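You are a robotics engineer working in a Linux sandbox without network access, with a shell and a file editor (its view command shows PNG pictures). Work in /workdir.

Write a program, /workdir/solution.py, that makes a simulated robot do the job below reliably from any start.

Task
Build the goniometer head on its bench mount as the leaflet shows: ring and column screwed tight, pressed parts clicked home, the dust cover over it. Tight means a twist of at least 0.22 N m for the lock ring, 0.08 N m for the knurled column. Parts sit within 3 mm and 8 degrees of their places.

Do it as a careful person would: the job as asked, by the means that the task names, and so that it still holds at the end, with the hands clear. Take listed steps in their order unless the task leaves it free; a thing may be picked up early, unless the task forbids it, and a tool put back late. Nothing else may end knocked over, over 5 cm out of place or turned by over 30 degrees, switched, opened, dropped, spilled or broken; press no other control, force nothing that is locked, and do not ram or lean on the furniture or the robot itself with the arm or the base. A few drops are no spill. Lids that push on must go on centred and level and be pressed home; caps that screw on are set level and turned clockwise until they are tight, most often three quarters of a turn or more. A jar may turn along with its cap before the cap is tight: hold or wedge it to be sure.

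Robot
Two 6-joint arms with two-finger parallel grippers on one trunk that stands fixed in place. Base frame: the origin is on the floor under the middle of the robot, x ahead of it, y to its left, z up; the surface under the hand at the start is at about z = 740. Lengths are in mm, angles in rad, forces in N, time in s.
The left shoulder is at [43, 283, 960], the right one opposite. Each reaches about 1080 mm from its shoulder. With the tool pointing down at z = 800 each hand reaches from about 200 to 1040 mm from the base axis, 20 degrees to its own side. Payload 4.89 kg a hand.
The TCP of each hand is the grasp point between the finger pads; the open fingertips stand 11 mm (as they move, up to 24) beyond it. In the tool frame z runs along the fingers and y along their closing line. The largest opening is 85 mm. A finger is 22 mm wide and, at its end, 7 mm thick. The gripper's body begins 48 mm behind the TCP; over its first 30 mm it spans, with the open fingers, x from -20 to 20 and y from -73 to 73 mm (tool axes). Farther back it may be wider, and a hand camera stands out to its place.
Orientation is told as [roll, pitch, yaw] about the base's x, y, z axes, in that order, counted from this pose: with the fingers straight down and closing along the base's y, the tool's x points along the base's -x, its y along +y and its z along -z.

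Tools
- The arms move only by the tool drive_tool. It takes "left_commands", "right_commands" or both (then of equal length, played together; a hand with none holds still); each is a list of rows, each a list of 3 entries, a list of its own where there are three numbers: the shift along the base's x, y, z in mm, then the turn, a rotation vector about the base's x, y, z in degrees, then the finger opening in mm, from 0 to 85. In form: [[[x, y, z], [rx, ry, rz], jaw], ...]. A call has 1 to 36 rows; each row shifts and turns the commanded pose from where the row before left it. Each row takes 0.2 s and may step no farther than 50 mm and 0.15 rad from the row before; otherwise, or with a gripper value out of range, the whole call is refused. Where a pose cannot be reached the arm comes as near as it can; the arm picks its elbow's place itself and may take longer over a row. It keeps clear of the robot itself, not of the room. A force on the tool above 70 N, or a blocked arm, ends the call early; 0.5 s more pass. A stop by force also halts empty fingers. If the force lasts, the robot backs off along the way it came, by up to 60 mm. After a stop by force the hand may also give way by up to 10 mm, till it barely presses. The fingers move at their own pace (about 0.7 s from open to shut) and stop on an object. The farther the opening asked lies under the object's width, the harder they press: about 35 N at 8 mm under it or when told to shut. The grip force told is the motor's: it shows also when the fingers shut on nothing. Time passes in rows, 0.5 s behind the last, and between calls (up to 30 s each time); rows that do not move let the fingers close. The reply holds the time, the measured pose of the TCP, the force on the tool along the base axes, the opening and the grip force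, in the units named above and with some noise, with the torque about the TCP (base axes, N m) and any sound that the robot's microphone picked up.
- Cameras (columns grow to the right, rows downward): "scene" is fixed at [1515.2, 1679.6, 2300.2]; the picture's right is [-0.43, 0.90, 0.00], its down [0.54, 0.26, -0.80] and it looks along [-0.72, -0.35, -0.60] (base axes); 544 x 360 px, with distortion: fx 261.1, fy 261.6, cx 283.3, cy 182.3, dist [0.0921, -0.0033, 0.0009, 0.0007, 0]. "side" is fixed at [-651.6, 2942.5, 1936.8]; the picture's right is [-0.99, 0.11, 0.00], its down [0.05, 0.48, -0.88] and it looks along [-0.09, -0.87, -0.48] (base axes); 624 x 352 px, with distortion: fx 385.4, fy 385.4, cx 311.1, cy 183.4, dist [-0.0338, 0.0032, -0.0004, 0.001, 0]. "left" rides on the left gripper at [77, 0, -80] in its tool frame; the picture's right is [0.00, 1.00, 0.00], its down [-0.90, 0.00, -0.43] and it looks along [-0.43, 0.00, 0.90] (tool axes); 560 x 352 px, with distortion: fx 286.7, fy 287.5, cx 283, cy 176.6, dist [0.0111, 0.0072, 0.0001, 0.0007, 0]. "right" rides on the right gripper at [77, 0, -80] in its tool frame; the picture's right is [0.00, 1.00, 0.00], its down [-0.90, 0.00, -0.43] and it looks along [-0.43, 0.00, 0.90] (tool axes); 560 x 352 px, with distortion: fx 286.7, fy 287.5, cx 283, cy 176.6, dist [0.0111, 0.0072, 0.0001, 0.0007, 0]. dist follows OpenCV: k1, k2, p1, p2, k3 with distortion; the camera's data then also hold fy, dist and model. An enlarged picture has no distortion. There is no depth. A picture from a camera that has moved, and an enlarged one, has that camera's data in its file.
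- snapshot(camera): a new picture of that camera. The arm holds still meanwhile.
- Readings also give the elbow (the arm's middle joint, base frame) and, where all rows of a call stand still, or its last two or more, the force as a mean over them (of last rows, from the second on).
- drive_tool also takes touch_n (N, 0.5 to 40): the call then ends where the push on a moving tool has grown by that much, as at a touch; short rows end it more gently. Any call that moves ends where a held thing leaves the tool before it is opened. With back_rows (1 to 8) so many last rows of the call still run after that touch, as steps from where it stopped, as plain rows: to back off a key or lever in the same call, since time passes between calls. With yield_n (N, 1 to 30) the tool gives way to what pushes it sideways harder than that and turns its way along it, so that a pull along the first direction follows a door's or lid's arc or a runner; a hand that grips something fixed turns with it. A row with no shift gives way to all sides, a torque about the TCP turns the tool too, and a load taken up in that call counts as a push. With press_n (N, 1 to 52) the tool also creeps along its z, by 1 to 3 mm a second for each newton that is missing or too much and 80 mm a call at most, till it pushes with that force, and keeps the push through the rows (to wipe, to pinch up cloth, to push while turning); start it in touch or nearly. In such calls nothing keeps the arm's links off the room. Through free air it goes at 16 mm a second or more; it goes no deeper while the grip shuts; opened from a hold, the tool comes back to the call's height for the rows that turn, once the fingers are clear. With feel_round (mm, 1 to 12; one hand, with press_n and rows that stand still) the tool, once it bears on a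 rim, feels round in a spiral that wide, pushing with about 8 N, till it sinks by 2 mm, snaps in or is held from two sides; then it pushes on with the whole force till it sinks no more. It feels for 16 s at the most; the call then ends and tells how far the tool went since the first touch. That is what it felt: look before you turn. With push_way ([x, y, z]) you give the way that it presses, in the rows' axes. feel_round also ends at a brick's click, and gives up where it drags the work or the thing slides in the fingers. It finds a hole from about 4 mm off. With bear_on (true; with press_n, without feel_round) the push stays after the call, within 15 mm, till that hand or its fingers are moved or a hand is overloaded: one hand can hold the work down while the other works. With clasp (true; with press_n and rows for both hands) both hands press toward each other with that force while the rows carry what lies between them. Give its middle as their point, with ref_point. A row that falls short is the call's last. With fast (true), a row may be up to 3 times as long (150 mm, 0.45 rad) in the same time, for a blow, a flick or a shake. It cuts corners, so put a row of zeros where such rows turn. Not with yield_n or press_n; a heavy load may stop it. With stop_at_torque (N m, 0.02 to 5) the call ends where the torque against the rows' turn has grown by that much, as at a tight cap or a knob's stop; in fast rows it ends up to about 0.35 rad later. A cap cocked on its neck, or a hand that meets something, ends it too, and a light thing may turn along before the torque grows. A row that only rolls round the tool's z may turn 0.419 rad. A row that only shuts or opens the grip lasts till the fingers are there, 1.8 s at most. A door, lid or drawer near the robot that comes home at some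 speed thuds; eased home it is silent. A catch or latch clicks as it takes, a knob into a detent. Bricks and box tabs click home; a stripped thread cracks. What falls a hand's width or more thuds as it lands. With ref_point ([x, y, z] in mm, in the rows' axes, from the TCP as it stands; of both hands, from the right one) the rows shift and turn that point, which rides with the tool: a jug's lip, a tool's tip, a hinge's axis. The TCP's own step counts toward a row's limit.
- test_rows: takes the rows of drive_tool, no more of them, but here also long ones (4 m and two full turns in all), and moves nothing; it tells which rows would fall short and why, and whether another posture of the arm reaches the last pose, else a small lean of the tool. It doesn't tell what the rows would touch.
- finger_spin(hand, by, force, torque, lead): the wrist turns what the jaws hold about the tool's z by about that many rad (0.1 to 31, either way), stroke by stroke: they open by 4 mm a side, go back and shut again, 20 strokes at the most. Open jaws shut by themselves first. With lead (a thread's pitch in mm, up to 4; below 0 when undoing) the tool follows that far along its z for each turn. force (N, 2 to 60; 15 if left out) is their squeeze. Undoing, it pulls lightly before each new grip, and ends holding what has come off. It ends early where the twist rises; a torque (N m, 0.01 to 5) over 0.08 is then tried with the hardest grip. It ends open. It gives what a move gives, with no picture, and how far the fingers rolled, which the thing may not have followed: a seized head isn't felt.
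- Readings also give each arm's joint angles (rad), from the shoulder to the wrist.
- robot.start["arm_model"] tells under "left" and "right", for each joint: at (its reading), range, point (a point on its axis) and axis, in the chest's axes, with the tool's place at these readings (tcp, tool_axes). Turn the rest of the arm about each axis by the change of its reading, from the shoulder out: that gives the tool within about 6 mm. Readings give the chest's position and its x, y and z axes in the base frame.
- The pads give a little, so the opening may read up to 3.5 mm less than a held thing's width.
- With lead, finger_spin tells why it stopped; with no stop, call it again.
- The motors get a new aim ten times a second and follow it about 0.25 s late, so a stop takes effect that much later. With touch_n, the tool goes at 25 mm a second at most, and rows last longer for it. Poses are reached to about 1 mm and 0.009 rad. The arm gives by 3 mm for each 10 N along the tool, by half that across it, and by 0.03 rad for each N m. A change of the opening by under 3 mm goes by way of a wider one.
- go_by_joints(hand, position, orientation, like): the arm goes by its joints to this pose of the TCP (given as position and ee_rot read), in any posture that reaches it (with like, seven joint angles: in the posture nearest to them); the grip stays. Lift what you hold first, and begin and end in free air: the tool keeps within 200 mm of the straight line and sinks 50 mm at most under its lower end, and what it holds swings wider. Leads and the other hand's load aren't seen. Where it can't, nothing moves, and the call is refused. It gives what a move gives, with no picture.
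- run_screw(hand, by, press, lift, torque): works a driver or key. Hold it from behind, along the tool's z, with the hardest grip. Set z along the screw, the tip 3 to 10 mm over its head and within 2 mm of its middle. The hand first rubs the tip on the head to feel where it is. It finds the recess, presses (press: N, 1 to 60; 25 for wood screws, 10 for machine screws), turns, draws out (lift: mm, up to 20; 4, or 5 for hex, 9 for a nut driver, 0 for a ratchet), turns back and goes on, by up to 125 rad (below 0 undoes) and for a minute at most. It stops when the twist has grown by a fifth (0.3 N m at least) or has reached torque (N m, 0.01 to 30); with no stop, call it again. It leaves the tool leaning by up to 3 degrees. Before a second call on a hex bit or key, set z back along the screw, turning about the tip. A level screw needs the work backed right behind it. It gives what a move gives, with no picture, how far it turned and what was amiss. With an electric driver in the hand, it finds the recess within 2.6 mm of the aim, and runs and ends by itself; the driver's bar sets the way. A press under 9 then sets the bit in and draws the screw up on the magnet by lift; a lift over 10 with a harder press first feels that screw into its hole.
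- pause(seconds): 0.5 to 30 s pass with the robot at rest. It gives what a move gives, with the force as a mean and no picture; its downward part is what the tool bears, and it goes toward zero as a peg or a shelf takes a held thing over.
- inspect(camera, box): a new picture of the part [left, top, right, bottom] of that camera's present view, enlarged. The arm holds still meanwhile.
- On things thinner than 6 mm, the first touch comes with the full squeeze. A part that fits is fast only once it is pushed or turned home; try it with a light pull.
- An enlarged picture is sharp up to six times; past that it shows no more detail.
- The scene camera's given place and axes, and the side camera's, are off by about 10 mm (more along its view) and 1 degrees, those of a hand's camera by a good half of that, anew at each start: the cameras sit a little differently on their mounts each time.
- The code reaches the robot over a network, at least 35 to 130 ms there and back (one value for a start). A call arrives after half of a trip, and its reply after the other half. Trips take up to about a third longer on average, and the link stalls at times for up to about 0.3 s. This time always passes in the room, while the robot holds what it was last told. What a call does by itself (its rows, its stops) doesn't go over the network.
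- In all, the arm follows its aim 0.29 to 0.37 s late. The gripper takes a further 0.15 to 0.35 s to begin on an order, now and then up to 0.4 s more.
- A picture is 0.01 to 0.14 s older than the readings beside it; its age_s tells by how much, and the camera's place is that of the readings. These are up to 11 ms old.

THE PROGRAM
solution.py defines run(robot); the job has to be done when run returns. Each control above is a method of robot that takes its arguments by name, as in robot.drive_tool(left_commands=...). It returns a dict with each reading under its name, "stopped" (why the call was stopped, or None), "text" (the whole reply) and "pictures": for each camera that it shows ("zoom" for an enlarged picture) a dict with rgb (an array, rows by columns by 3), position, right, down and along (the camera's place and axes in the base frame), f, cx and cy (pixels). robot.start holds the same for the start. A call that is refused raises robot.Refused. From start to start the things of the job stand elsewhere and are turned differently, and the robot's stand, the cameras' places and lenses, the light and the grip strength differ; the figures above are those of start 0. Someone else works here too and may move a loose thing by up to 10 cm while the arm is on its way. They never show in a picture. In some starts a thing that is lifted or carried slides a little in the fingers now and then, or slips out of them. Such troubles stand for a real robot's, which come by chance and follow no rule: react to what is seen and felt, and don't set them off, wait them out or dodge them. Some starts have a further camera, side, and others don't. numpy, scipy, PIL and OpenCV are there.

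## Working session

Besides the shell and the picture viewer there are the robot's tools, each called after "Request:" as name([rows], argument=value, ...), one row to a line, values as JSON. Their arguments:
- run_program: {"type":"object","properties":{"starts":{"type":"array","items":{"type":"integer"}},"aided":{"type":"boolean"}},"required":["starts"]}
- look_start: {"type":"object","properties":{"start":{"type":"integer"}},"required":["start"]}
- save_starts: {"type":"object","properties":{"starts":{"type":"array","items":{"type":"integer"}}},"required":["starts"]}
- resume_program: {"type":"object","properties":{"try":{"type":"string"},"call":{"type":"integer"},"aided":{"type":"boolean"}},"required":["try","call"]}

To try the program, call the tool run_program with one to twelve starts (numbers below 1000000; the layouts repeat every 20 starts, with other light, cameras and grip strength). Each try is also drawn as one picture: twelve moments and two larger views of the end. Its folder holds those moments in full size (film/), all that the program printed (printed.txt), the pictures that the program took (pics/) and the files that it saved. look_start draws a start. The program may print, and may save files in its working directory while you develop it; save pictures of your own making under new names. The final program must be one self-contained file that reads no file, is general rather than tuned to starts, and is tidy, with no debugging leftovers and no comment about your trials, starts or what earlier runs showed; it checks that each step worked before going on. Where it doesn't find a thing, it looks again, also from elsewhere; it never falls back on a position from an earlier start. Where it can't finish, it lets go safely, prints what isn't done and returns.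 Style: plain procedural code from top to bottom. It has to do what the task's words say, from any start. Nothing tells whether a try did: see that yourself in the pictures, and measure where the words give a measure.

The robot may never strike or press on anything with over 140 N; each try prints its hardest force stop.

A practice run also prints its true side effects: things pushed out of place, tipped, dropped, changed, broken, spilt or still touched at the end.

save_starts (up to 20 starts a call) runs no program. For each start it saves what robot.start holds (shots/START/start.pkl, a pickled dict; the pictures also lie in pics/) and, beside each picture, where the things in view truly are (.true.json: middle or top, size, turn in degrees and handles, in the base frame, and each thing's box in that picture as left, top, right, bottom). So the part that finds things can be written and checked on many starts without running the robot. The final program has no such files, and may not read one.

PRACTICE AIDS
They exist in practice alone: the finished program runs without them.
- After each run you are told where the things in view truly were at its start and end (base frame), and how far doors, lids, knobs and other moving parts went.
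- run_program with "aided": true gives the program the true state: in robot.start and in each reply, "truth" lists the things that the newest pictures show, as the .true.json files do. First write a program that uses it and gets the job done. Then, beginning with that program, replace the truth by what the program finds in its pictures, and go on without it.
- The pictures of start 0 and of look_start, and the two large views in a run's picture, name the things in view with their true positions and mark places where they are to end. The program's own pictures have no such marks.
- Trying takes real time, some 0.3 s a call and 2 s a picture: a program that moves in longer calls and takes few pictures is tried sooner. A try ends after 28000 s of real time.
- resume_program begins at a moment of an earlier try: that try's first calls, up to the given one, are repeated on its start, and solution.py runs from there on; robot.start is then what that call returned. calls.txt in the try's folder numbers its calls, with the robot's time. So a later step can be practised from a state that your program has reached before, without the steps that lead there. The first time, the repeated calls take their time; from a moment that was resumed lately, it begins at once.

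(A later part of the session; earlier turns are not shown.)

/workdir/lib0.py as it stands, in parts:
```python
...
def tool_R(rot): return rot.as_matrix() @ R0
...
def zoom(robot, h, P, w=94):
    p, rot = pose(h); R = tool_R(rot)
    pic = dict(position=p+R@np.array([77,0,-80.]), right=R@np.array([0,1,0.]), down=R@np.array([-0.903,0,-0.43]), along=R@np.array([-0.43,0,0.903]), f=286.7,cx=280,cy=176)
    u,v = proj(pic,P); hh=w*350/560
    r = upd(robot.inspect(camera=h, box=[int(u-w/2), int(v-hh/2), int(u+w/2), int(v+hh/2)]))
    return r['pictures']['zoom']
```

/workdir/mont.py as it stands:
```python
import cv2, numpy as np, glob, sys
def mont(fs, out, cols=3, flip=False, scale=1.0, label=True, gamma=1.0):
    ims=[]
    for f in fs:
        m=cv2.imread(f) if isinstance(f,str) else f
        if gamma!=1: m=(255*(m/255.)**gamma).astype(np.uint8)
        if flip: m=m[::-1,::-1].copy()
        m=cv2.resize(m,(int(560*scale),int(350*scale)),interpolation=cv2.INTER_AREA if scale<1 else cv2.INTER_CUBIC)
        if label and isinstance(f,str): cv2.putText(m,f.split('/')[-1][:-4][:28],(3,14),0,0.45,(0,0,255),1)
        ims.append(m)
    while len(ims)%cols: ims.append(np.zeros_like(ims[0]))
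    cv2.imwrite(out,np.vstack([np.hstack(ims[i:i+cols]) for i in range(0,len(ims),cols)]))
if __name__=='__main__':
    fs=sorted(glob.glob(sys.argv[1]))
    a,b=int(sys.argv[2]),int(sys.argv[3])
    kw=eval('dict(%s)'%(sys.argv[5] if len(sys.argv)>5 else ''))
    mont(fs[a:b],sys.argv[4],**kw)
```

```bash
cd /workdir; python3 -c "
import pickle,glob,numpy as np
np.set_printoptions(precision=1,suppress=True,linewidth=200)
for f in sorted(glob.glob('runs/00[678]*/log.pkl')):
    L=pickle.load(open(f,'rb')); print(f, L[-1][5]-L[0][5], L[0][6]%10000, L[-1][6]-L[0][6])
    c=np.array([600,-100,960.])
    for a,b in zip(L,L[1:]):
        c=c+b[1]
        print(b[0],np.array(b[1]),'d',np.array(b[2])-a[2],'e',np.array(b[2])-a[2]-b[1],'cum',np.array(b[2])-c,np.array(b[3])*1000)
"
```

```text
runs/006_start0/log.pkl 73.8 7801.168553829193 56.94119572639465
C [ 0.2 -0.2  1. ] d [0.1 0.1 1.2] e [-0.1  0.3  0.2] cum [ 0.2 -0.2  0.4] [0. 0. 0.]
C [ 0.2 -0.8  0.6] d [0. 0. 0.] e [-0.2  0.8 -0.6] cum [ 0.1  0.6 -0.1] [0. 0. 0.]
C [ 0.7  0.5 -0.4] d [0. 0. 0.] e [-0.7 -0.5  0.4] cum [-0.7  0.1  0.3] [0. 0. 0.]
C [-0.9 -0.4  0. ] d [-1.1 -0.5  0. ] e [-0.2 -0.1 -0. ] cum [-0.9  0.   0.3] [0. 0. 0.]
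C [-0.9 -0.1 -0.5] d [-0.8 -0.4 -0.1] e [ 0.1 -0.3  0.4] cum [-0.8 -0.3  0.6] [0. 0. 0.]
C [-0.8 -0.6 -0.3] d [-0.8 -0.3 -1. ] e [-0.   0.3 -0.7] cum [-0.9 -0.  -0. ] [0. 0. 0.]
C [ 0.4  0.9 -0.1] d [ 0.3  1.1 -0.1] e [-0.1  0.2  0. ] cum [-0.9  0.1 -0. ] [0. 0. 0.]
C [ 0.9 -0.4  0.2] d [ 0.2 -0.7  0.2] e [-0.7 -0.3 -0. ] cum [-1.6 -0.1 -0.1] [0. 0. 0.]
C [ 0.8  0.1 -0.6] d [ 1.   0.4 -1.2] e [ 0.2  0.3 -0.6] cum [-1.4  0.2 -0.6] [0. 0. 0.]
C [-0.9 -0.4  0.2] d [-0.7 -0.4  0.1] e [ 0.2  0.  -0.1] cum [-1.2  0.2 -0.7] [0. 0. 0.]
C [-1.  -0.2 -0.2] d [-0.9 -0.6  0.1] e [ 0.1 -0.4  0.3] cum [-1.1 -0.2 -0.5] [0. 0. 0.]
C [0.8 0.3 0.5] d [0.8 0.9 1.1] e [0.  0.6 0.6] cum [-1.1  0.4  0.1] [0. 0. 0.]
C [-0.6 -0.1  0.8] d [ 0.2 -0.2  1. ] e [ 0.8 -0.1  0.2] cum [-0.3  0.3  0.3] [0. 0. 0.]
C [ 0.6 -0.5  0.6] d [ 0.   0.  -0.1] e [-0.6  0.5 -0.7] cum [-0.9  0.8 -0.4] [0. 0. 0.]
C [0.9 0.5 0.2] d [0.8 0.5 0. ] e [-0.1  0.  -0.2] cum [-0.9  0.8 -0.5] [0. 0. 0.]
C [-0.1  0.6  0.8] d [-0.2 -0.2  1. ] e [-0.1 -0.8  0.2] cum [-1.   0.1 -0.3] [0. 0. 0.]
C [0.8 0.6 0.2] d [2.  1.2 0. ] e [ 1.2  0.6 -0.2] cum [ 0.2  0.7 -0.5] [0. 0. 0.]
C [-0.9 -0.   0.5] d [-0.9 -0.6  0.1] e [-0.  -0.6 -0.4] cum [ 0.2  0.1 -0.9] [0. 0. 0.]
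C [-0.9  0.3  0.3] d [-1.4  0.5  0.9] e [-0.5  0.2  0.6] cum [-0.3  0.3 -0.3] [0. 0. 0.]
C [ 0.5 -0.8 -0.4] d [ 0.5 -0.8  0.1] e [ 0.  -0.   0.5] cum [-0.3  0.3  0.3] [0. 0. 0.]
D [-0.8 -2.2  3.2] d [-1.  -2.8  3.3] e [-0.2 -0.6  0.1] cum [-0.5 -0.3  0.3] [0. 0. 0.]
D [-3.1  2.  -1.6] d [-3.1  2.1 -2.3] e [-0.   0.1 -0.7] cum [-0.5 -0.3 -0.4] [0. 0. 0.]
D [2.9 2.4 1.2] d [2.6 2.8 1.3] e [-0.3  0.4  0.1] cum [-0.8  0.1 -0.3] [0. 0. 0.]
D [-3.8  0.1  1.2] d [-3.6  0.4  1.2] e [0.2 0.3 0. ] cum [-0.6  0.4 -0.3] [0. 0. 0.]
D [ 1.9 -1.1  3.4] d [ 2.  -1.3  3.1] e [ 0.1 -0.2 -0.3] cum [-0.5  0.2 -0.5] [0. 0. 0.]
D [-3.  -1.5  2.1] d [-3.  -1.1  2.3] e [0.  0.4 0.2] cum [-0.4  0.6 -0.4] [0. 0. 0.]
D [0.1 4.  0.4] d [0.5 3.4 0.8] e [ 0.4 -0.6  0.4] cum [-0.   0.1  0.1] [0. 0. 0.]
D [-1.9 -1.1 -3.3] d [-2.4 -1.2 -3.4] e [-0.5 -0.1 -0.1] cum [-0.5  0.  -0. ] [0. 0. 0.]
D [-3.3  1.6  1.5] d [-3.1  1.7  1.8] e [0.2 0.1 0.3] cum [-0.3  0.1  0.3] [0. 0. 0.]
D [ 2.3 -1.3  3. ] d [ 2.3 -1.1  1.9] e [ 0.   0.2 -1.1] cum [-0.3  0.3 -0.8] [0. 0. 0.]
D [-0.7  3.8 -1. ] d [-1.1  4.4 -0.2] e [-0.4  0.6  0.8] cum [-0.7  0.9  0. ] [0. 0. 0.]
D [-2.3  0.8  3.2] d [-1.1  0.4  3.2] e [ 1.2 -0.4  0. ] cum [0.5 0.5 0. ] [0. 0. 0.]
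D [ 0.4 -1.6 -3.6] d [-0.9 -1.4 -3.3] e [-1.3  0.2  0.3] cum [-0.9  0.7  0.4] [0. 0. 0.]
D [-3.1  1.1  2.2] d [-2.5  0.9  2.2] e [ 0.6 -0.2 -0. ] cum [-0.2  0.5  0.4] [0. 0. 0.]
D [-0.5 -3.1  2.5] d [-1.  -2.8  2.2] e [-0.5  0.3 -0.3] cum [-0.8  0.8  0.1] [0. 0. 0.]
D [-3.2 -1.8  1.6] d [-3.  -1.6  1.6] e [0.2 0.2 0. ] cum [-0.5  1.   0.1] [0. 0. 0.]
D [-3.8  0.7 -1. ] d [-3.5  0.5 -0.8] e [ 0.3 -0.2  0.2] cum [-0.2  0.8  0.3] [0. 0. 0.]
D [ 1.8 -1.3  3.3] d [ 1.9 -1.6  2.9] e [ 0.1 -0.3 -0.4] cum [-0.1  0.5 -0.2] [0. 0. 0.]
D [ 1.6 -1.7  3.2] d [ 2.  -1.5  3.3] e [0.4 0.2 0.1] cum [ 0.3  0.7 -0.1] [0. 0. 0.]
D [1.8 2.1 2.9] d [1.2 1.7 3.2] e [-0.6 -0.4  0.3] cum [-0.3  0.3  0.2] [0. 0. 0.]
D [2.7 2.9 0.3] d [3.1 2.9 0. ] e [ 0.4 -0.  -0.3] cum [ 0.1  0.3 -0.1] [0. 0. 0.]
D [-3.5 -0.3 -1.9] d [-4.4  0.2 -2.1] e [-0.9  0.5 -0.2] cum [-0.8  0.8 -0.3] [0. 0. 0.]
D [-3.7  0.7 -1.5] d [-3.4  0.3 -1.2] e [ 0.3 -0.4  0.3] cum [-0.6  0.5 -0. ] [0. 0. 0.]
D [-2.8 -2.8  0.7] d [-3.  -2.9  0.5] e [-0.2 -0.1 -0.2] cum [-0.8  0.4 -0.2] [0. 0. 0.]
D [ 1.   3.9 -0. ] d [1.8 3.6 0. ] e [ 0.8 -0.3  0. ] cum [-0.   0.1 -0.2] [0. 0. 0.]
D [2.  2.7 2.2] d [1.9 3.2 1.8] e [-0.1  0.5 -0.4] cum [-0.1  0.6 -0.6] [0. 0. 0.]
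D [-3.5  1.8  0.5] d [-3.7  1.8  1.1] e [-0.2 -0.   0.6] cum [-0.3  0.6  0. ] [0. 0. 0.]
D [2.5 2.2 2.2] d [2.3 2.4 1.9] e [-0.2  0.2 -0.3] cum [-0.5  0.8 -0.3] [0. 0. 0.]
D [ 0.7 -0.7 -3.9] d [ 0.4 -0.8 -3.6] e [-0.3 -0.1  0.3] cum [-0.8  0.7 -0.1] [0. 0. 0.]
D [-0.3 -2.4  3.2] d [ 0.  -2.3  2.9] e [ 0.3  0.1 -0.3] cum [-0.4  0.8 -0.4] [0. 0. 0.]
runs/006_start1/log.pkl 36.2 7801.829248666763 32.95409369468689
E [ 0.2 -0.2  1. ] d [-0.1 -0.1  1.2] e [-0.3  0.1  0.2] cum [ 0.5 -0.   1.4] [0. 0. 0.]
E [ 0.2 -0.8  0.6] d [ 0.3 -1.  -0.1] e [ 0.1 -0.2 -0.7] cum [ 0.7 -0.2  0.8] [0. 0. 0.]
E [ 0.7  0.5 -0.4] d [ 1.   0.1 -1.1] e [ 0.3 -0.4 -0.7] cum [ 0.9 -0.6  0.1] [0. 0. 0.]
E [-0.9 -0.4  0. ] d [-1.   0.   0.4] e [-0.1  0.4  0.4] cum [ 0.8 -0.2  0.5] [0. 0. 0.]
E [-0.9 -0.1 -0.5] d [-0.9 -0.2 -0.1] e [-0.  -0.1  0.4] cum [ 0.8 -0.3  0.8] [0. 0. 0.]
E [-0.8 -0.6 -0.3] d [-1.2  0.  -1. ] e [-0.4  0.6 -0.7] cum [0.3 0.3 0.2] [0. 0. 0.]
E [ 0.4  0.9 -0.1] d [0.1 0.  0. ] e [-0.3 -0.9  0.1] cum [ 0.1 -0.7  0.3] [0. 0. 0.]
E [ 0.9 -0.4  0.2] d [0. 0. 0.] e [-0.9  0.4 -0.2] cum [-0.8 -0.2  0. ] [0. 0. 0.]
E [ 0.8  0.1 -0.6] d [ 1.2 -0.1 -0.1] e [ 0.4 -0.2  0.5] cum [-0.4 -0.4  0.6] [0. 0. 0.]
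E [-0.9 -0.4  0.2] d [-1.1  0.1  0.1] e [-0.2  0.5 -0.1] cum [-0.6  0.1  0.5] [0. 0. 0.]
E [-1.  -0.2 -0.2] d [0. 0. 0.] e [1.  0.2 0.2] cum [0.4 0.3 0.6] [0. 0. 0.]
E [0.8 0.3 0.5] d [ 0.9 -0.1  0. ] e [ 0.1 -0.4 -0.5] cum [ 0.5 -0.1  0.1] [0. 0. 0.]
E [-0.6 -0.1  0.8] d [-1.1  0.   1.1] e [-0.5  0.1  0.3] cum [0.  0.  0.4] [0. 0. 0.]
E [ 0.6 -0.5  0.6] d [1.4 0.2 1. ] e [0.8 0.7 0.4] cum [0.8 0.7 0.8] [0. 0. 0.]
E [0.9 0.5 0.2] d [ 0.6  0.1 -0.2] e [-0.3 -0.4 -0.4] cum [0.6 0.3 0.5] [0. 0. 0.]
E [-0.1  0.6  0.8] d [0.  1.1 1.1] e [0.1 0.5 0.3] cum [0.7 0.9 0.8] [0. 0. 0.]
E [0.8 0.6 0.2] d [0. 0. 0.] e [-0.8 -0.6 -0.2] cum [-0.1  0.3  0.6] [0. 0. 0.]
E [-0.9 -0.   0.5] d [0. 0. 0.] e [ 0.9  0.  -0.5] cum [0.8 0.3 0.1] [0. 0. 0.]
E [-0.9  0.3  0.3] d [-0.9 -0.3  0.2] e [ 0.  -0.6 -0.1] cum [ 0.8 -0.3  0. ] [0. 0. 0.]
E [ 0.5 -0.8 -0.4] d [ 0.   0.  -0.1] e [-0.5  0.8  0.3] cum [0.3 0.5 0.4] [0. 0. 0.]
F [-0.2 -0.5  0.8] d [ 0.  -0.9 -0.1] e [ 0.2 -0.4 -0.9] cum [ 0.5  0.1 -0.6] [0. 0. 0.]
F [-0.8  0.5 -0.4] d [-0.9  0.7  0. ] e [-0.1  0.2  0.4] cum [ 0.4  0.3 -0.2] [0. 0. 0.]
F [0.7 0.6 0.3] d [0.9 0.1 0. ] e [ 0.2 -0.5 -0.3] cum [ 0.6 -0.2 -0.5] [0. 0. 0.]
F [-1.   0.   0.3] d [-0.9 -0.2  0.2] e [ 0.1 -0.2 -0.1] cum [ 0.6 -0.4 -0.5] [0. 0. 0.]
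F [ 0.5 -0.3  0.8] d [0.  0.1 0.8] e [-0.5  0.4 -0. ] cum [ 0.2 -0.  -0.6] [0. 0. 0.]
F [-0.8 -0.4  0.5] d [-0.8 -0.1  1. ] e [-0.   0.3  0.5] cum [ 0.1  0.2 -0.1] [0. 0. 0.]
F [0.  1.  0.1] d [ 0.   1.  -0.1] e [-0.   0.  -0.2] cum [ 0.1  0.2 -0.3] [0. 0. 0.]
F [-0.5 -0.3 -0.8] d [ 0.  0. -1.] e [ 0.5  0.3 -0.2] cum [ 0.6  0.5 -0.5] [0. 0. 0.]
F [-0.8  0.4  0.4] d [-0.9  0.   0.1] e [-0.1 -0.4 -0.3] cum [ 0.5  0.1 -0.8] [0. 0. 0.]
F [ 0.6 -0.3  0.7] d [-0.1  0.   1. ] e [-0.7  0.3  0.3] cum [-0.2  0.5 -0.5] [0. 0. 0.]
F [-0.2  0.9 -0.3] d [ 0.   0.  -0.1] e [ 0.2 -0.9  0.2] cum [-0.  -0.5 -0.4] [0. 0. 0.]
F [-0.6  0.2  0.8] d [-0.2  0.7  1.1] e [0.4 0.5 0.3] cum [ 0.4  0.  -0.1] [0. 0. 0.]
F [ 0.1 -0.4 -0.9] d [ 0.  0. -1.] e [-0.1  0.4 -0.1] cum [ 0.3  0.4 -0.1] [0. 0. 0.]
F [-0.8  0.3  0.6] d [-1.  -0.1 -0.1] e [-0.2 -0.4 -0.7] cum [ 0.   0.  -0.8] [0. 0. 0.]
F [-0.1 -0.8  0.6] d [ 0.4 -0.7  1.2] e [0.5 0.1 0.6] cum [ 0.6  0.1 -0.2] [0. 0. 0.]
F [-0.8 -0.4  0.4] d [-1.  -0.4  0. ] e [-0.2  0.  -0.4] cum [ 0.4  0.2 -0.6] [0. 0. 0.]
F [-1.   0.2 -0.2] d [-1.2  0.  -0.2] e [-0.2 -0.2  0. ] cum [ 0.1 -0.  -0.6] [0. 0. 0.]
F [ 0.5 -0.3  0.8] d [ 0.1 -0.3  1.2] e [-0.4  0.   0.4] cum [-0.2  0.  -0.2] [0. 0. 0.]
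F [ 0.4 -0.4  0.8] d [ 1.1 -0.4  0.8] e [ 0.7  0.  -0. ] cum [ 0.5  0.  -0.2] [0. 0. 0.]
F [0.5 0.5 0.7] d [-0.1  0.1 -0.1] e [-0.6 -0.4 -0.8] cum [-0.1 -0.4 -1. ] [0. 0. 0.]
runs/006_start11/log.pkl 53.4 7800.876389980316 46.00549030303955
A [0. 0. 0.] d [0. 0. 0.] e [ 0.  0. -0.] cum [-1.3 -1.5  1.2] [0. 0. 0.]
A [ 0.  0. -0.] d [0. 0. 0.] e [0. 0. 0.] cum [-1.3 -1.5  1.2] [0. 0. 0.]
A [0. 0. 0.] d [0. 0. 0.] e [ 0.  0. -0.] cum [-1.3 -1.5  1.2] [0. 0. 0.]
A [ 0.  0. -0.] d [0. 0. 0.] e [0. 0. 0.] cum [-1.3 -1.5  1.2] [0. 0. 0.]
A [0. 0. 0.] d [0. 0. 0.] e [ 0.  0. -0.] cum [-1.3 -1.5  1.2] [0. 0. 0.]
A [ 0.  0. -0.] d [0. 0. 0.] e [0. 0. 0.] cum [-1.3 -1.5  1.2] [0. 0. 0.]
A [0. 0. 0.] d [0. 0. 0.] e [ 0.  0. -0.] cum [-1.3 -1.5  1.2] [0. 0. 0.]
A [ 0.  0. -0.] d [0. 0. 0.] e [0. 0. 0.] cum [-1.3 -1.5  1.2] [0. 0. 0.]
A [0. 0. 0.] d [0. 0. 0.] e [ 0.  0. -0.] cum [-1.3 -1.5  1.2] [0. 0. 0.]
A [ 0.  0. -0.] d [0. 0. 0.] e [0. 0. 0.] cum [-1.3 -1.5  1.2] [0. 0. 0.]
A [0. 0. 0.] d [0. 0. 0.] e [ 0.  0. -0.] cum [-1.3 -1.5  1.2] [0. 0. 0.]
A [ 0.  0. -0.] d [0. 0. 0.] e [0. 0. 0.] cum [-1.3 -1.5  1.2] [0. 0. 0.]
A [0. 0. 0.] d [0. 0. 0.] e [ 0.  0. -0.] cum [-1.3 -1.5  1.2] [0. 0. 0.]
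A [ 0.  0. -0.] d [0. 0. 0.] e [0. 0. 0.] cum [-1.3 -1.5  1.2] [0. 0. 0.]
A [0. 0. 0.] d [0. 0. 0.] e [ 0.  0. -0.] cum [-1.3 -1.5  1.2] [0. 0. 0.]
A [ 0.  0. -0.] d [0. 0. 0.] e [0. 0. 0.] cum [-1.3 -1.5  1.2] [0. 0. 0.]
A [0. 0. 0.] d [0. 0. 0.] e [ 0.  0. -0.] cum [-1.3 -1.5  1.2] [0. 0. 0.]
A [ 0.  0. -0.] d [0. 0. 0.] e [0. 0. 0.] cum [-1.3 -1.5  1.2] [0. 0. 0.]
A [0. 0. 0.] d [0. 0. 0.] e [ 0.  0. -0.] cum [-1.3 -1.5  1.2] [0. 0. 0.]
A [ 0.  0. -0.] d [0. 0. 0.] e [0. 0. 0.] cum [-1.3 -1.5  1.2] [0. 0. 0.]
A [0. 0. 0.] d [0. 0. 0.] e [ 0.  0. -0.] cum [-1.3 -1.5  1.2] [0. 0. 0.]
A [ 0.  0. -0.] d [0. 0. 0.] e [0. 0. 0.] cum [-1.3 -1.5  1.2] [0. 0. 0.]
A [0. 0. 0.] d [0. 0. 0.] e [ 0.  0. -0.] cum [-1.3 -1.5  1.2] [0. 0. 0.]
A [ 0.  0. -0.] d [0. 0. 0.] e [0. 0. 0.] cum [-1.3 -1.5  1.2] [0. 0. 0.]
A [0. 0. 0.] d [0. 0. 0.] e [ 0.  0. -0.] cum [-1.3 -1.5  1.2] [0. 0. 0.]
A [ 0.  0. -0.] d [0. 0. 0.] e [0. 0. 0.] cum [-1.3 -1.5  1.2] [0. 0. 0.]
A [0. 0. 0.] d [0. 0. 0.] e [ 0.  0. -0.] cum [-1.3 -1.5  1.2] [0. 0. 0.]
A [ 0.  0. -0.] d [0. 0. 0.] e [0. 0. 0.] cum [-1.3 -1.5  1.2] [0. 0. 0.]
A [0. 0. 0.] d [0. 0. 0.] e [ 0.  0. -0.] cum [-1.3 -1.5  1.2] [0. 0. 0.]
A [ 0.  0. -0.] d [0. 0. 0.] e [0. 0. 0.] cum [-1.3 -1.5  1.2] [0. 0. 0.]
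B [ 0.2 -0.2  1. ] d [0.9 0.3 1. ] e [0.7 0.5 0. ] cum [-0.6 -1.   1.2] [0. 0. 0.]
B [ 0.2 -0.8  0.6] d [-0.1  0.   0. ] e [-0.3  0.8 -0.6] cum [-0.8 -0.2  0.7] [0. 0. 0.]
B [ 0.7  0.5 -0.4] d [ 1.9  1.  -0.3] e [1.2 0.5 0.1] cum [0.3 0.3 0.8] [0. 0. 0.]
B [-0.9 -0.4  0. ] d [-0.8 -0.4  0.2] e [0.1 0.  0.2] cum [0.4 0.3 1. ] [0. 0. 0.]
B [-0.9 -0.1 -0.5] d [-1.3 -0.4 -0.9] e [-0.4 -0.3 -0.4] cum [-0.   0.   0.5] [0. 0. 0.]
B [-0.8 -0.6 -0.3] d [-1.  -0.3  0.1] e [-0.2  0.3  0.4] cum [-0.3  0.3  1. ] [0. 0. 0.]
B [ 0.4  0.9 -0.1] d [0.7 1.2 0. ] e [0.3 0.3 0.1] cum [0.1 0.5 1.1] [0. 0. 0.]
B [ 0.9 -0.4  0.2] d [ 0.4 -0.9  0.2] e [-0.5 -0.5 -0. ] cum [-0.4  0.1  1. ] [0. 0. 0.]
B [ 0.8  0.1 -0.6] d [ 1.3 -0.5 -1.3] e [ 0.5 -0.6 -0.7] cum [ 0.1 -0.5  0.4] [0. 0. 0.]
B [-0.9 -0.4  0.2] d [-0.3  0.2  1.1] e [0.6 0.6 0.9] cum [0.7 0.1 1.3] [0. 0. 0.]
B [-1.  -0.2 -0.2] d [-1.8 -1.  -1.1] e [-0.8 -0.8 -0.9] cum [-0.1 -0.7  0.3] [0. 0. 0.]
B [0.8 0.3 0.5] d [1.8 1.  0.2] e [ 1.   0.7 -0.3] cum [ 0.9  0.  -0. ] [0. 0. 0.]
B [-0.6 -0.1  0.8] d [-0.7 -0.4  1. ] e [-0.1 -0.3  0.2] cum [ 0.8 -0.3  0.2] [0. 0. 0.]
B [ 0.6 -0.5  0.6] d [0.8 0.2 0.3] e [ 0.2  0.7 -0.3] cum [ 1.   0.4 -0.1] [0. 0. 0.]
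B [0.9 0.5 0.2] d [0.8 0.5 0.7] e [-0.1  0.   0.5] cum [1.  0.4 0.5] [0. 0. 0.]
B [-0.1  0.6  0.8] d [-0.8  0.1  1.3] e [-0.7 -0.5  0.5] cum [ 0.3 -0.   1. ] [0. 0. 0.]
B [0.8 0.6 0.2] d [ 0.5  1.1 -0.4] e [-0.3  0.5 -0.6] cum [-0.   0.5  0.4] [0. 0. 0.]
B [-0.9 -0.   0.5] d [-0.8 -0.3  0.2] e [ 0.1 -0.3 -0.3] cum [0.1 0.2 0.1] [0. 0. 0.]
B [-0.9  0.3  0.3] d [-0.5  0.6  0.1] e [ 0.4  0.3 -0.2] cum [ 0.5  0.5 -0.1] [0. 0. 0.]
B [ 0.5 -0.8 -0.4] d [ 0.4 -0.7  0.2] e [-0.1  0.1  0.6] cum [0.4 0.6 0.6] [0. 0. 0.]
B [-0.2 -0.5  0.8] d [-1.  -0.3 -0.2] e [-0.8  0.2 -1. ] cum [-0.4  0.8 -0.5] [0. 0. 0.]
B [-0.8  0.5 -0.4] d [-1.4  0.5 -1. ] e [-0.6 -0.  -0.6] cum [-1.   0.8 -1.1] [0. 0. 0.]
B [0.7 0.6 0.3] d [0.9 0.3 0. ] e [ 0.2 -0.3 -0.3] cum [-0.8  0.5 -1.4] [0. 0. 0.]
B [-1.   0.   0.3] d [-0.7 -0.3  0.8] e [ 0.3 -0.3  0.5] cum [-0.6  0.2 -0.8] [0. 0. 0.]
B [ 0.5 -0.3  0.8] d [ 1.3 -0.5  1.4] e [ 0.8 -0.2  0.6] cum [ 0.3 -0.  -0.3] [0. 0. 0.]
B [-0.8 -0.4  0.5] d [-1.4  0.4 -0.3] e [-0.6  0.8 -0.8] cum [-0.4  0.7 -1.1] [0. 0. 0.]
B [0.  1.  0.1] d [0.2 0.1 1.5] e [ 0.2 -0.9  1.4] cum [-0.2 -0.2  0.3] [0. 0. 0.]
B [-0.5 -0.3 -0.8] d [-0.2  0.  -1.2] e [ 0.3  0.3 -0.4] cum [ 0.1  0.1 -0.1] [0. 0. 0.]
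B [-0.8  0.4  0.4] d [-1.1  0.6  0.9] e [-0.3  0.2  0.5] cum [-0.2  0.3  0.4] [0. 0. 0.]
B [ 0.6 -0.3  0.7] d [ 0.2 -0.1 -0.1] e [-0.4  0.2 -0.8] cum [-0.6  0.6 -0.4] [0. 0. 0.]
```

View /workdir/v/a.png

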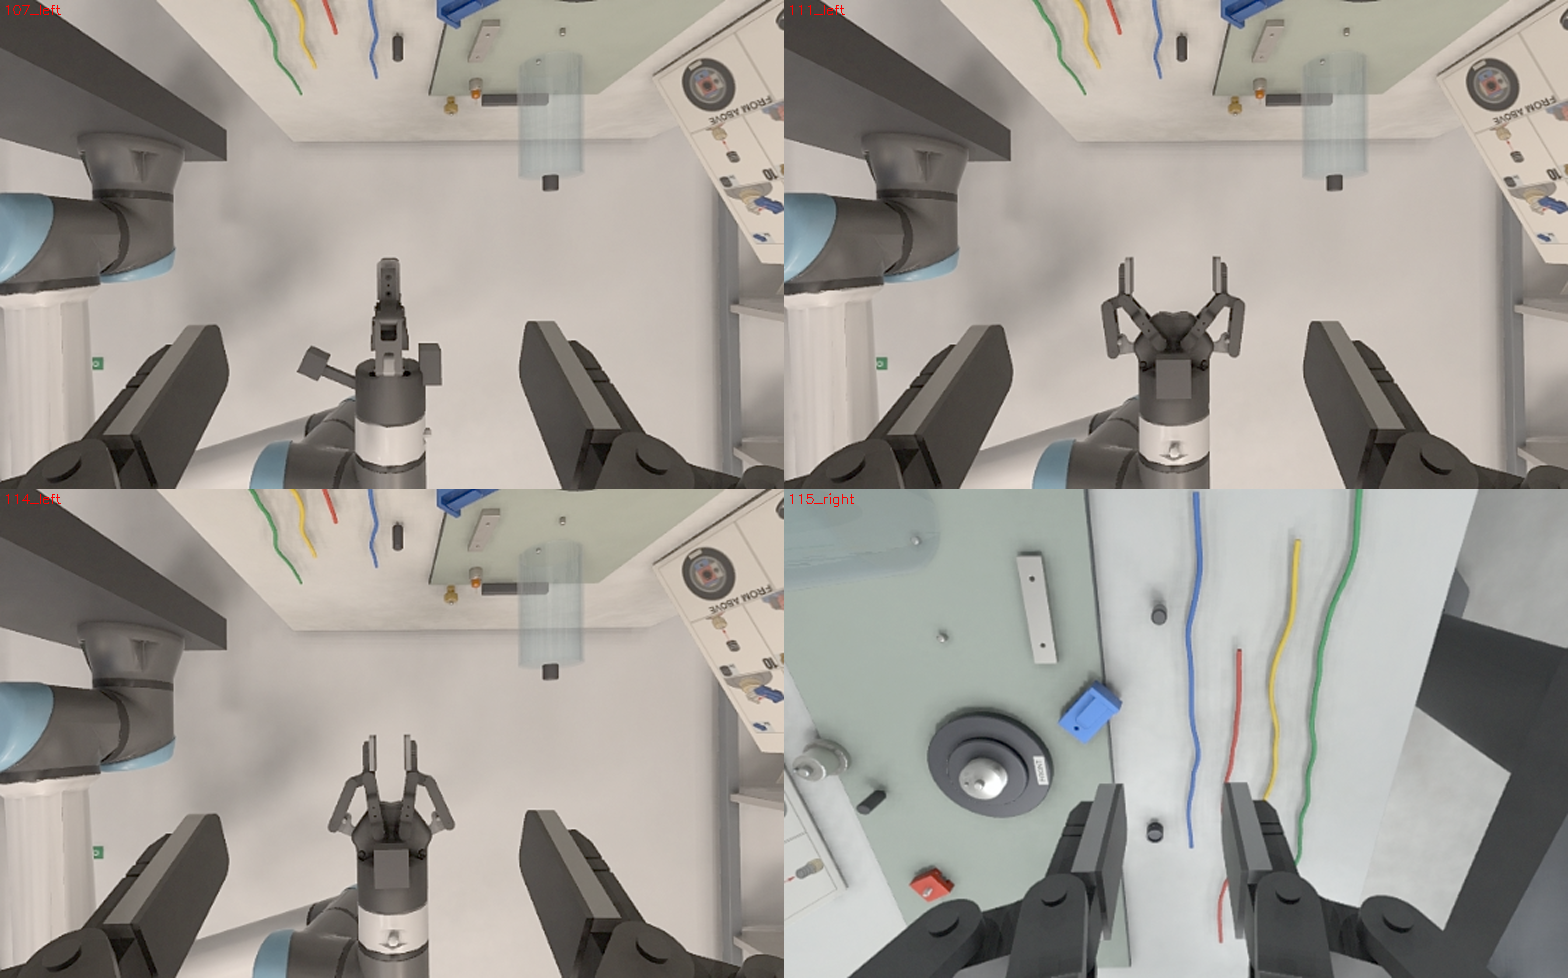

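```bash
cd /workdir; python3 -c "
from mont import *
mont([f'shots/{i}/pics/000_{c}.png' for i in range(5,20) for c in ('right','left')],'v/a.png',cols=6,scale=0.6,label=False)"
```

```text
(no output)
```

View /workdir/v/a.png

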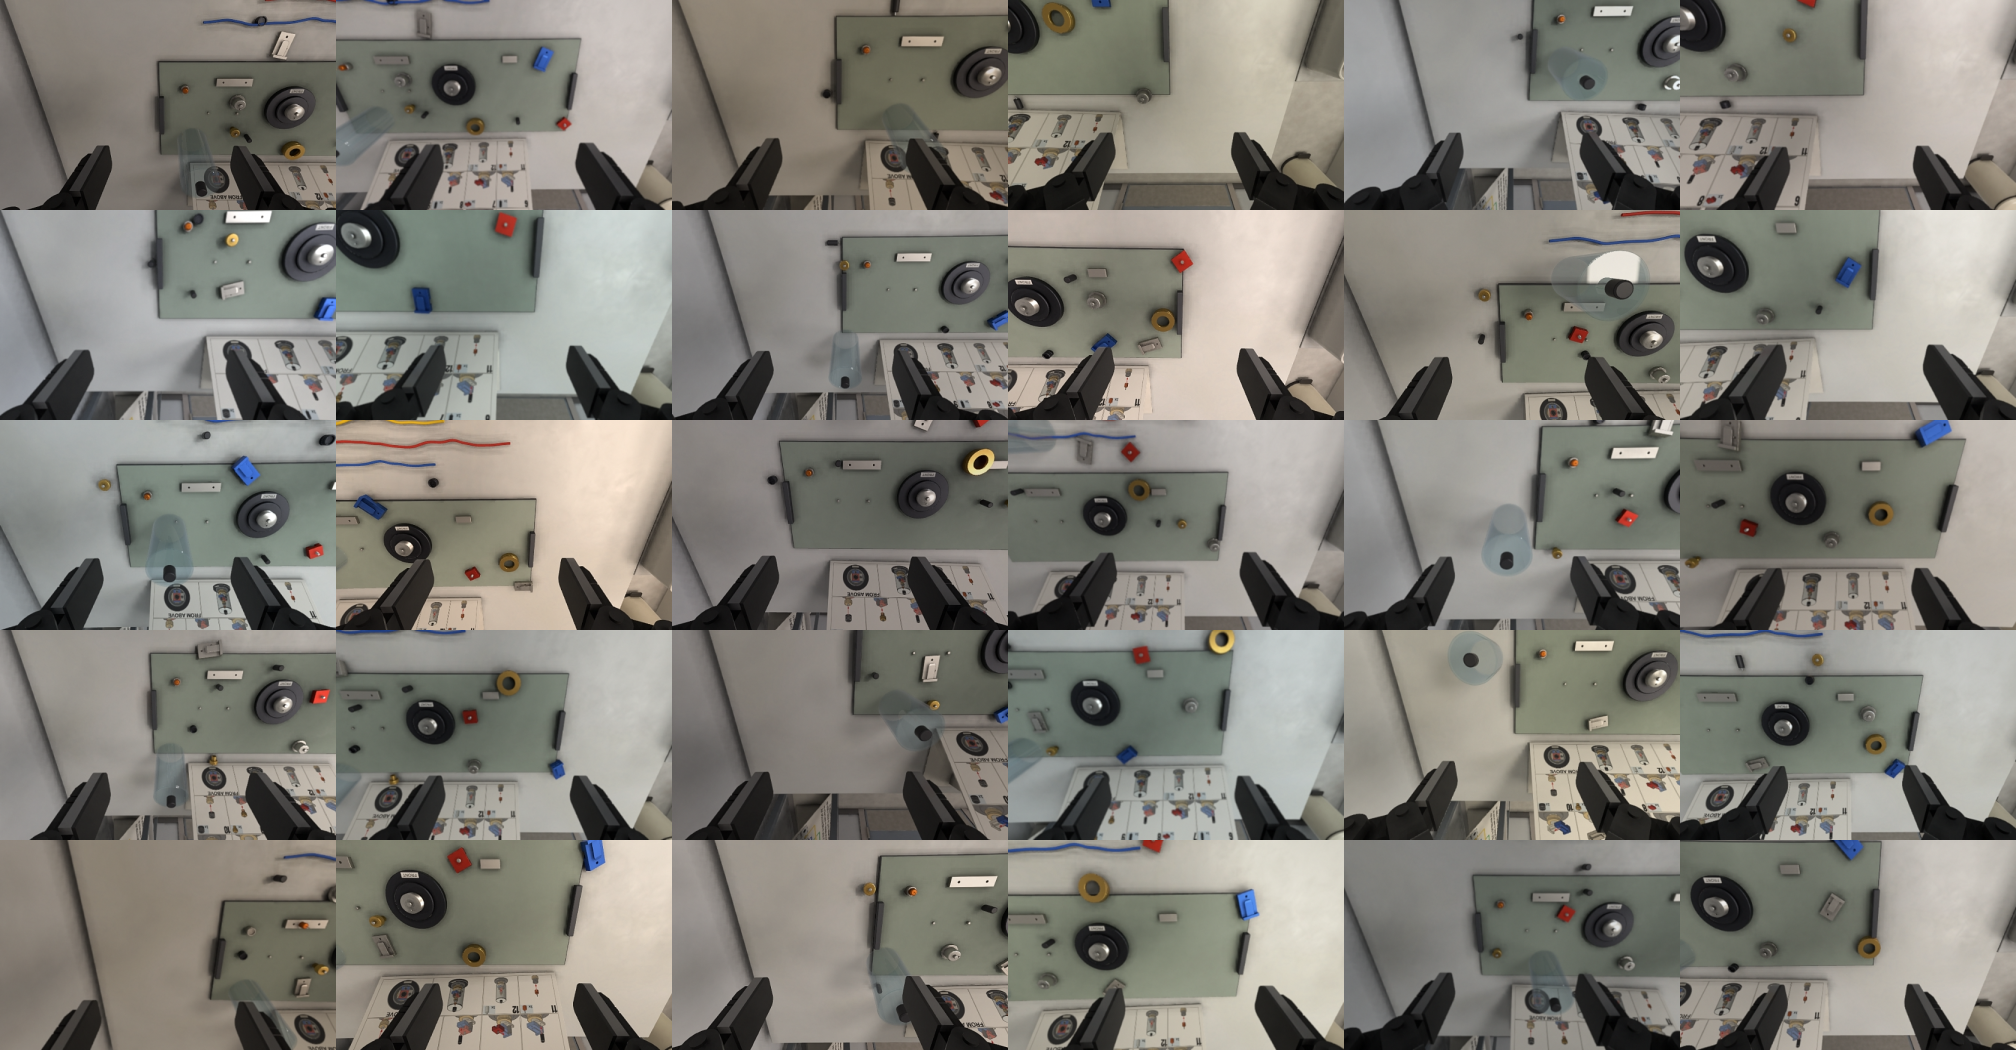

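```bash
cd /workdir; python3 -c "
import pickle,numpy as np
from lib0 import *
np.set_printoptions(precision=3,suppress=True,linewidth=200)
for i in range(20):
    s=pickle.load(open(f'shots/{i}/start.pkl','rb'))
    for h in ('left',):
        p=s['pictures'][h]; R=tool_R(Rot.from_euler('xyz',s[h+'_ee_rot']))
        print(i,R.T@(p['position']-s[h+'_position']),R.T@p['along'],R.T@p['right'],p['f'],p['fy'],p['cx'],p['cy'],p['dist'],p['model'],p['rgb'].shape,list(s['pictures']))
"; cat runs/004_start0/pics/011_zoom.json; ls runs/004_start0/pics | head -30
```

```text
0 [ 77.   -0.4 -80.2] [-0.43  -0.002  0.903] [-0.001  1.     0.002] 286.7 287.5 283.0 176.6 [0.011 0.007 0.    0.001 0.   ] radial (352, 560, 3) ['scene', 'right', 'left', 'side']
1 [ 76.499   0.653 -80.1  ] [-0.431 -0.002  0.903] [-0.002  1.     0.001] 286.7 287.5 283.0 176.6 [0.011 0.007 0.    0.001 0.   ] radial (352, 560, 3) ['scene', 'right', 'left', 'side']
2 [ 76.2     0.052 -80.1  ] [-0.431 -0.002  0.902] [-0.001  1.     0.001] 286.7 287.5 283.0 176.6 [0.011 0.007 0.    0.001 0.   ] radial (352, 560, 3) ['scene', 'right', 'left', 'side']
3 [ 76.101  -0.248 -80.   ] [-0.432 -0.     0.902] [-0.  1.  0.] 286.7 287.5 283.0 176.6 [0.011 0.007 0.    0.001 0.   ] radial (352, 560, 3) ['scene', 'right', 'left', 'side']
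4 [ 76.7     0.68  -80.099] [-0.43   0.001  0.903] [ 0.001  1.    -0.   ] 286.7 287.5 283.0 176.6 [0.011 0.007 0.    0.001 0.   ] radial (352, 560, 3) ['scene', 'right', 'left', 'side']
5 [ 76.8   0.6 -80.1] [-0.431 -0.001  0.902] [-0.     1.     0.001] 286.7 287.5 283.0 176.6 [0.011 0.007 0.    0.001 0.   ] radial (352, 560, 3) ['scene', 'right', 'left', 'side']
6 [ 76.4   0.2 -80.3] [-0.43   0.001  0.903] [ 0.002  1.    -0.   ] 286.7 287.5 283.0 176.6 [0.011 0.007 0.    0.001 0.   ] radial (352, 560, 3) ['scene', 'right', 'left', 'side']
7 [ 77.5  -0.4 -80.5] [-0.43   0.001  0.903] [ 0.001  1.    -0.   ] 286.7 287.5 283.0 176.6 [0.011 0.007 0.    0.001 0.   ] radial (352, 560, 3) ['scene', 'right', 'left', 'side']
8 [ 77.5  -0.7 -80.6] [-0.43  -0.001  0.903] [-0.002  1.    -0.   ] 286.7 287.5 283.0 176.6 [0.011 0.007 0.    0.001 0.   ] radial (352, 560, 3) ['scene', 'right', 'left', 'side']
9 [ 77.601  -0.645 -80.3  ] [-0.43  -0.     0.903] [-0.  1.  0.] 286.7 287.5 283.0 176.6 [0.011 0.007 0.    0.001 0.   ] radial (352, 560, 3) ['scene', 'right', 'left', 'side']
10 [ 77.5  -0.6 -80.1] [-0.431  0.001  0.902] [ 0.002  1.    -0.   ] 286.7 287.5 283.0 176.6 [0.011 0.007 0.    0.001 0.   ] radial (352, 560, 3) ['scene', 'right', 'left', 'side']
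11 [ 77.4  -0.7 -80.2] [-0.428  0.002  0.904] [-0.001  1.    -0.002] 286.7 287.5 283.0 176.6 [0.011 0.007 0.    0.001 0.   ] radial (352, 560, 3) ['scene', 'right', 'left', 'side']
12 [ 76.7  -0.4 -80.1] [-0.43   0.001  0.903] [ 0.     1.    -0.001] 286.7 287.5 283.0 176.6 [0.011 0.007 0.    0.001 0.   ] radial (352, 560, 3) ['scene', 'right', 'left', 'side']
13 [ 76.3  -0.5 -80.3] [-0.429  0.     0.903] [-0.001  1.    -0.001] 286.7 287.5 283.0 176.6 [0.011 0.007 0.    0.001 0.   ] radial (352, 560, 3) ['scene', 'right', 'left', 'side']
14 [ 77.2  -0.2 -80.1] [-0.431  0.     0.902] [0.001 1.    0.   ] 286.7 287.5 283.0 176.6 [0.011 0.007 0.    0.001 0.   ] radial (352, 560, 3) ['scene', 'right', 'left', 'side']
15 [ 76.3  -0.3 -80.3] [-0.432  0.001  0.902] [ 0.     1.    -0.001] 286.7 287.5 283.0 176.6 [0.011 0.007 0.    0.001 0.   ] radial (352, 560, 3) ['scene', 'right', 'left', 'side']
16 [ 76.      0.252 -79.8  ] [-0.431 -0.     0.902] [-0.001  1.    -0.   ] 286.7 287.5 283.0 176.6 [0.011 0.007 0.    0.001 0.   ] radial (352, 560, 3) ['scene', 'right', 'left', 'side']
17 [ 77.    0.6 -80.1] [-0.431  0.002  0.902] [ 0.001  1.    -0.001] 286.7 287.5 283.0 176.6 [0.011 0.007 0.    0.001 0.   ] radial (352, 560, 3) ['scene', 'right', 'left', 'side']
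18 [ 77.7  -0.4 -80.2] [-0.43  -0.001  0.903] [0.001 1.    0.001] 286.7 287.5 283.0 176.6 [0.011 0.007 0.    0.001 0.   ] radial (352, 560, 3) ['scene', 'right', 'left', 'side']
19 [ 77.    0.7 -80. ] [-0.429 -0.001  0.903] [-0.001  1.     0.001] 286.7 287.5 283.0 176.6 [0.011 0.007 0.    0.001 0.   ] radial (352, 560, 3) ['scene', 'right', 'left', 'side']
{"position": [443.5, 33.3, 925.5], "right": [0.0041, 1.0, 0.0019], "down": [0.9051, -0.0045, 0.4252], "along": [0.4252, 0.0001, -0.9051], "f": 1706.8, "cx": 321.7, "cy": 163.5, "age_s": 0.036}000_left.json
000_left.png
000_right.json
000_right.png
000_scene.json
000_scene.png
000_side.json
000_side.png
007_zoom.json
007_zoom.png
011_zoom.json
011_zoom.png
014_zoom.json
014_zoom.png
019_zoom.json
019_zoom.png
025_zoom.json
025_zoom.png
028_zoom.json
028_zoom.png
032_zoom.json
032_zoom.png
036_zoom.json
036_zoom.png
042_zoom.json
042_zoom.png
046_zoom.json
046_zoom.png
049_zoom.json
049_zoom.png
```

```bash
cd /workdir; for f in runs/003_start1/pics/0[0-3]*.json; do echo $(basename $f) $(cut -c1-140 $f); done | sed -n '5,40p'; python3 -c "
import json,glob,re,ast,numpy as np
from lib0 import *
np.set_printoptions(precision=4,suppress=True,linewidth=200)
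L=[l for l in open('runs/004_start0/printed.txt') if l[0].isdigit()]
fs=sorted(glob.glob('runs/004_start0/pics/*zoom.json'))
for l,f in list(zip(L,fs))[::3]:
    b=re.findall(r'\[[^\]]*\]',l); pos=np.array(ast.literal_eval(b[0])); R=tool_R(Rot.from_euler('xyz',ast.literal_eval(b[2])))
    p=json.load(open(f)); print(R.T@(np.array(p['position'])-pos),R.T@p['along'],R.T@p['right'])
"
```

```text
003_left.json {"position": [616.7, 14.5, 1080.6], "right": [0.0018, 1.0, -0.0041], "down": [0.636, 0.002, 0.7717], "along": [0.7717, -0.004, -0.636], "f":
007_left.json {"position": [621.9, 15.6, 1131.2], "right": [0.0033, 1.0, -0.0011], "down": [0.4903, -0.0007, 0.8715], "along": [0.8715, -0.0034, -0.4903],
008_zoom.json {"position": [621.9, 15.6, 1131.2], "right": [0.0033, 1.0, -0.001], "down": [0.4903, -0.0007, 0.8715], "along": [0.8715, -0.0034, -0.4903],
009_zoom.json {"position": [621.9, 15.6, 1131.2], "right": [0.0034, 1.0, -0.001], "down": [0.4903, -0.0007, 0.8715], "along": [0.8715, -0.0034, -0.4903],
010_zoom.json {"position": [621.9, 15.6, 1131.2], "right": [0.0034, 1.0, -0.001], "down": [0.4903, -0.0007, 0.8715], "along": [0.8715, -0.0034, -0.4903],
011_zoom.json {"position": [621.9, 15.6, 1131.2], "right": [0.0033, 1.0, -0.001], "down": [0.4903, -0.0007, 0.8715], "along": [0.8715, -0.0034, -0.4903],
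012_zoom.json {"position": [621.9, 15.6, 1131.2], "right": [0.0033, 1.0, -0.0011], "down": [0.4903, -0.0007, 0.8715], "along": [0.8715, -0.0034, -0.4903],
013_zoom.json {"position": [621.9, 15.6, 1131.2], "right": [0.0033, 1.0, -0.001], "down": [0.4903, -0.0007, 0.8715], "along": [0.8715, -0.0034, -0.4903],
014_zoom.json {"position": [621.9, 15.6, 1131.2], "right": [0.0034, 1.0, -0.001], "down": [0.4903, -0.0007, 0.8715], "along": [0.8715, -0.0034, -0.4903],
015_zoom.json {"position": [621.8, 15.6, 1131.2], "right": [0.0034, 1.0, -0.001], "down": [0.4903, -0.0007, 0.8715], "along": [0.8715, -0.0034, -0.4903],
016_zoom.json {"position": [621.8, 15.6, 1131.2], "right": [0.0034, 1.0, -0.001], "down": [0.4903, -0.0007, 0.8715], "along": [0.8715, -0.0034, -0.4903],
017_zoom.json {"position": [621.9, 15.6, 1131.2], "right": [0.0033, 1.0, -0.0011], "down": [0.4903, -0.0007, 0.8715], "along": [0.8715, -0.0034, -0.4903],
020_left.json {"position": [617.5, 15.9, 1080.3], "right": [0.002, 1.0, -0.0009], "down": [0.6385, -0.0005, 0.7697], "along": [0.7697, -0.0021, -0.6385],
021_zoom.json {"position": [617.5, 15.9, 1080.3], "right": [0.002, 1.0, -0.0009], "down": [0.6385, -0.0005, 0.7697], "along": [0.7697, -0.0021, -0.6385],
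022_zoom.json {"position": [617.5, 15.9, 1080.3], "right": [0.002, 1.0, -0.0009], "down": [0.6385, -0.0005, 0.7697], "along": [0.7697, -0.0021, -0.6385],
023_zoom.json {"position": [617.5, 15.9, 1080.3], "right": [0.002, 1.0, -0.0009], "down": [0.6385, -0.0005, 0.7697], "along": [0.7697, -0.0022, -0.6385],
024_zoom.json {"position": [617.5, 15.9, 1080.3], "right": [0.002, 1.0, -0.001], "down": [0.6385, -0.0005, 0.7697], "along": [0.7697, -0.0022, -0.6385], "
025_zoom.json {"position": [617.5, 15.9, 1080.3], "right": [0.002, 1.0, -0.001], "down": [0.6385, -0.0005, 0.7697], "along": [0.7697, -0.0022, -0.6385], "
026_zoom.json {"position": [617.5, 15.9, 1080.3], "right": [0.002, 1.0, -0.001], "down": [0.6385, -0.0005, 0.7697], "along": [0.7697, -0.0022, -0.6385], "
027_zoom.json {"position": [617.5, 15.9, 1080.3], "right": [0.002, 1.0, -0.0009], "down": [0.6385, -0.0005, 0.7697], "along": [0.7697, -0.0022, -0.6385],
028_zoom.json {"position": [617.5, 15.9, 1080.3], "right": [0.002, 1.0, -0.001], "down": [0.6384, -0.0005, 0.7697], "along": [0.7697, -0.0022, -0.6384], "
029_zoom.json {"position": [617.5, 15.9, 1080.3], "right": [0.002, 1.0, -0.001], "down": [0.6384, -0.0005, 0.7697], "along": [0.7697, -0.0022, -0.6384], "
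030_zoom.json {"position": [617.5, 15.9, 1080.3], "right": [0.002, 1.0, -0.001], "down": [0.6384, -0.0005, 0.7697], "along": [0.7697, -0.0022, -0.6384], "
032_left.json {"position": [617.5, 15.9, 1080.3], "right": [0.002, 1.0, -0.0009], "down": [0.6385, -0.0005, 0.7697], "along": [0.7697, -0.0021, -0.6385],
033_zoom.json {"position": [617.5, 15.9, 1080.3], "right": [0.002, 1.0, -0.0009], "down": [0.6385, -0.0005, 0.7697], "along": [0.7697, -0.0021, -0.6385],
034_zoom.json {"position": [617.5, 15.9, 1080.3], "right": [0.002, 1.0, -0.0009], "down": [0.6384, -0.0005, 0.7697], "along": [0.7697, -0.0021, -0.6385],
035_zoom.json {"position": [617.5, 15.9, 1080.3], "right": [0.002, 1.0, -0.0009], "down": [0.6385, -0.0005, 0.7697], "along": [0.7697, -0.0021, -0.6385],
036_zoom.json {"position": [617.5, 15.9, 1080.3], "right": [0.002, 1.0, -0.0009], "down": [0.6385, -0.0005, 0.7697], "along": [0.7697, -0.0021, -0.6385],
037_zoom.json {"position": [617.5, 15.9, 1080.3], "right": [0.002, 1.0, -0.0009], "down": [0.6384, -0.0005, 0.7697], "along": [0.7697, -0.0021, -0.6384],
038_zoom.json {"position": [617.5, 15.9, 1080.3], "right": [0.002, 1.0, -0.0009], "down": [0.6384, -0.0005, 0.7697], "along": [0.7697, -0.0021, -0.6384],
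[ 77.2854   0.6696 -79.7283] [-0.4295 -0.0008  0.903 ] [0.0002 1.     0.0011]
[ 77.494   -0.3288 -80.0547] [-0.4307 -0.0008  0.9025] [-0.0006  1.      0.0006]
[ 76.2927   0.5045 -80.1539] [-0.4287  0.0009  0.9036] [-0.0007  0.9999 -0.0013]
[ 77.24     0.3598 -80.0561] [-0.4297 -0.0023  0.903 ] [-0.0008  1.      0.0022]
[ 77.5498   0.7972 -79.7788] [-0.4304 -0.0024  0.9027] [-0.0003  1.      0.0025]
[ 77.4565  -0.3711 -79.8129] [-0.4316 -0.001   0.9021] [-0.0006  1.      0.0009]
[ 76.485    0.3711 -80.0066] [-0.4283 -0.0002  0.9036] [-0.0011  1.     -0.0002]
[ 77.6911   0.0157 -79.8111] [-0.4322 -0.0007  0.9018] [-0.0008  1.      0.0003]
[ 77.4103   0.6954 -79.6923] [-0.4298 -0.0015  0.903 ] [-0.0004  1.      0.0015]
[ 77.5002  -0.1957 -79.8457] [-0.4317 -0.0014  0.902 ] [0.0003 1.0001 0.0017]
[ 76.4174   0.6206 -80.    ] [-0.4291 -0.0002  0.9032] [-0.0007  1.0001 -0.0002]
[ 77.1603   0.4852 -79.7447] [-0.4305  0.0001  0.9026] [0.0005 1.     0.0002]
[ 77.1912   0.3095 -79.8083] [-0.43   -0.0021  0.9029] [-0.001   1.      0.0018]
[ 77.6301  -0.1726 -80.0001] [-0.4313 -0.0016  0.9022] [0.0004 1.0001 0.0018]
[ 76.7614   0.6139 -79.9989] [-0.4297 -0.0001  0.903 ] [-0.0007  1.     -0.0003]
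```

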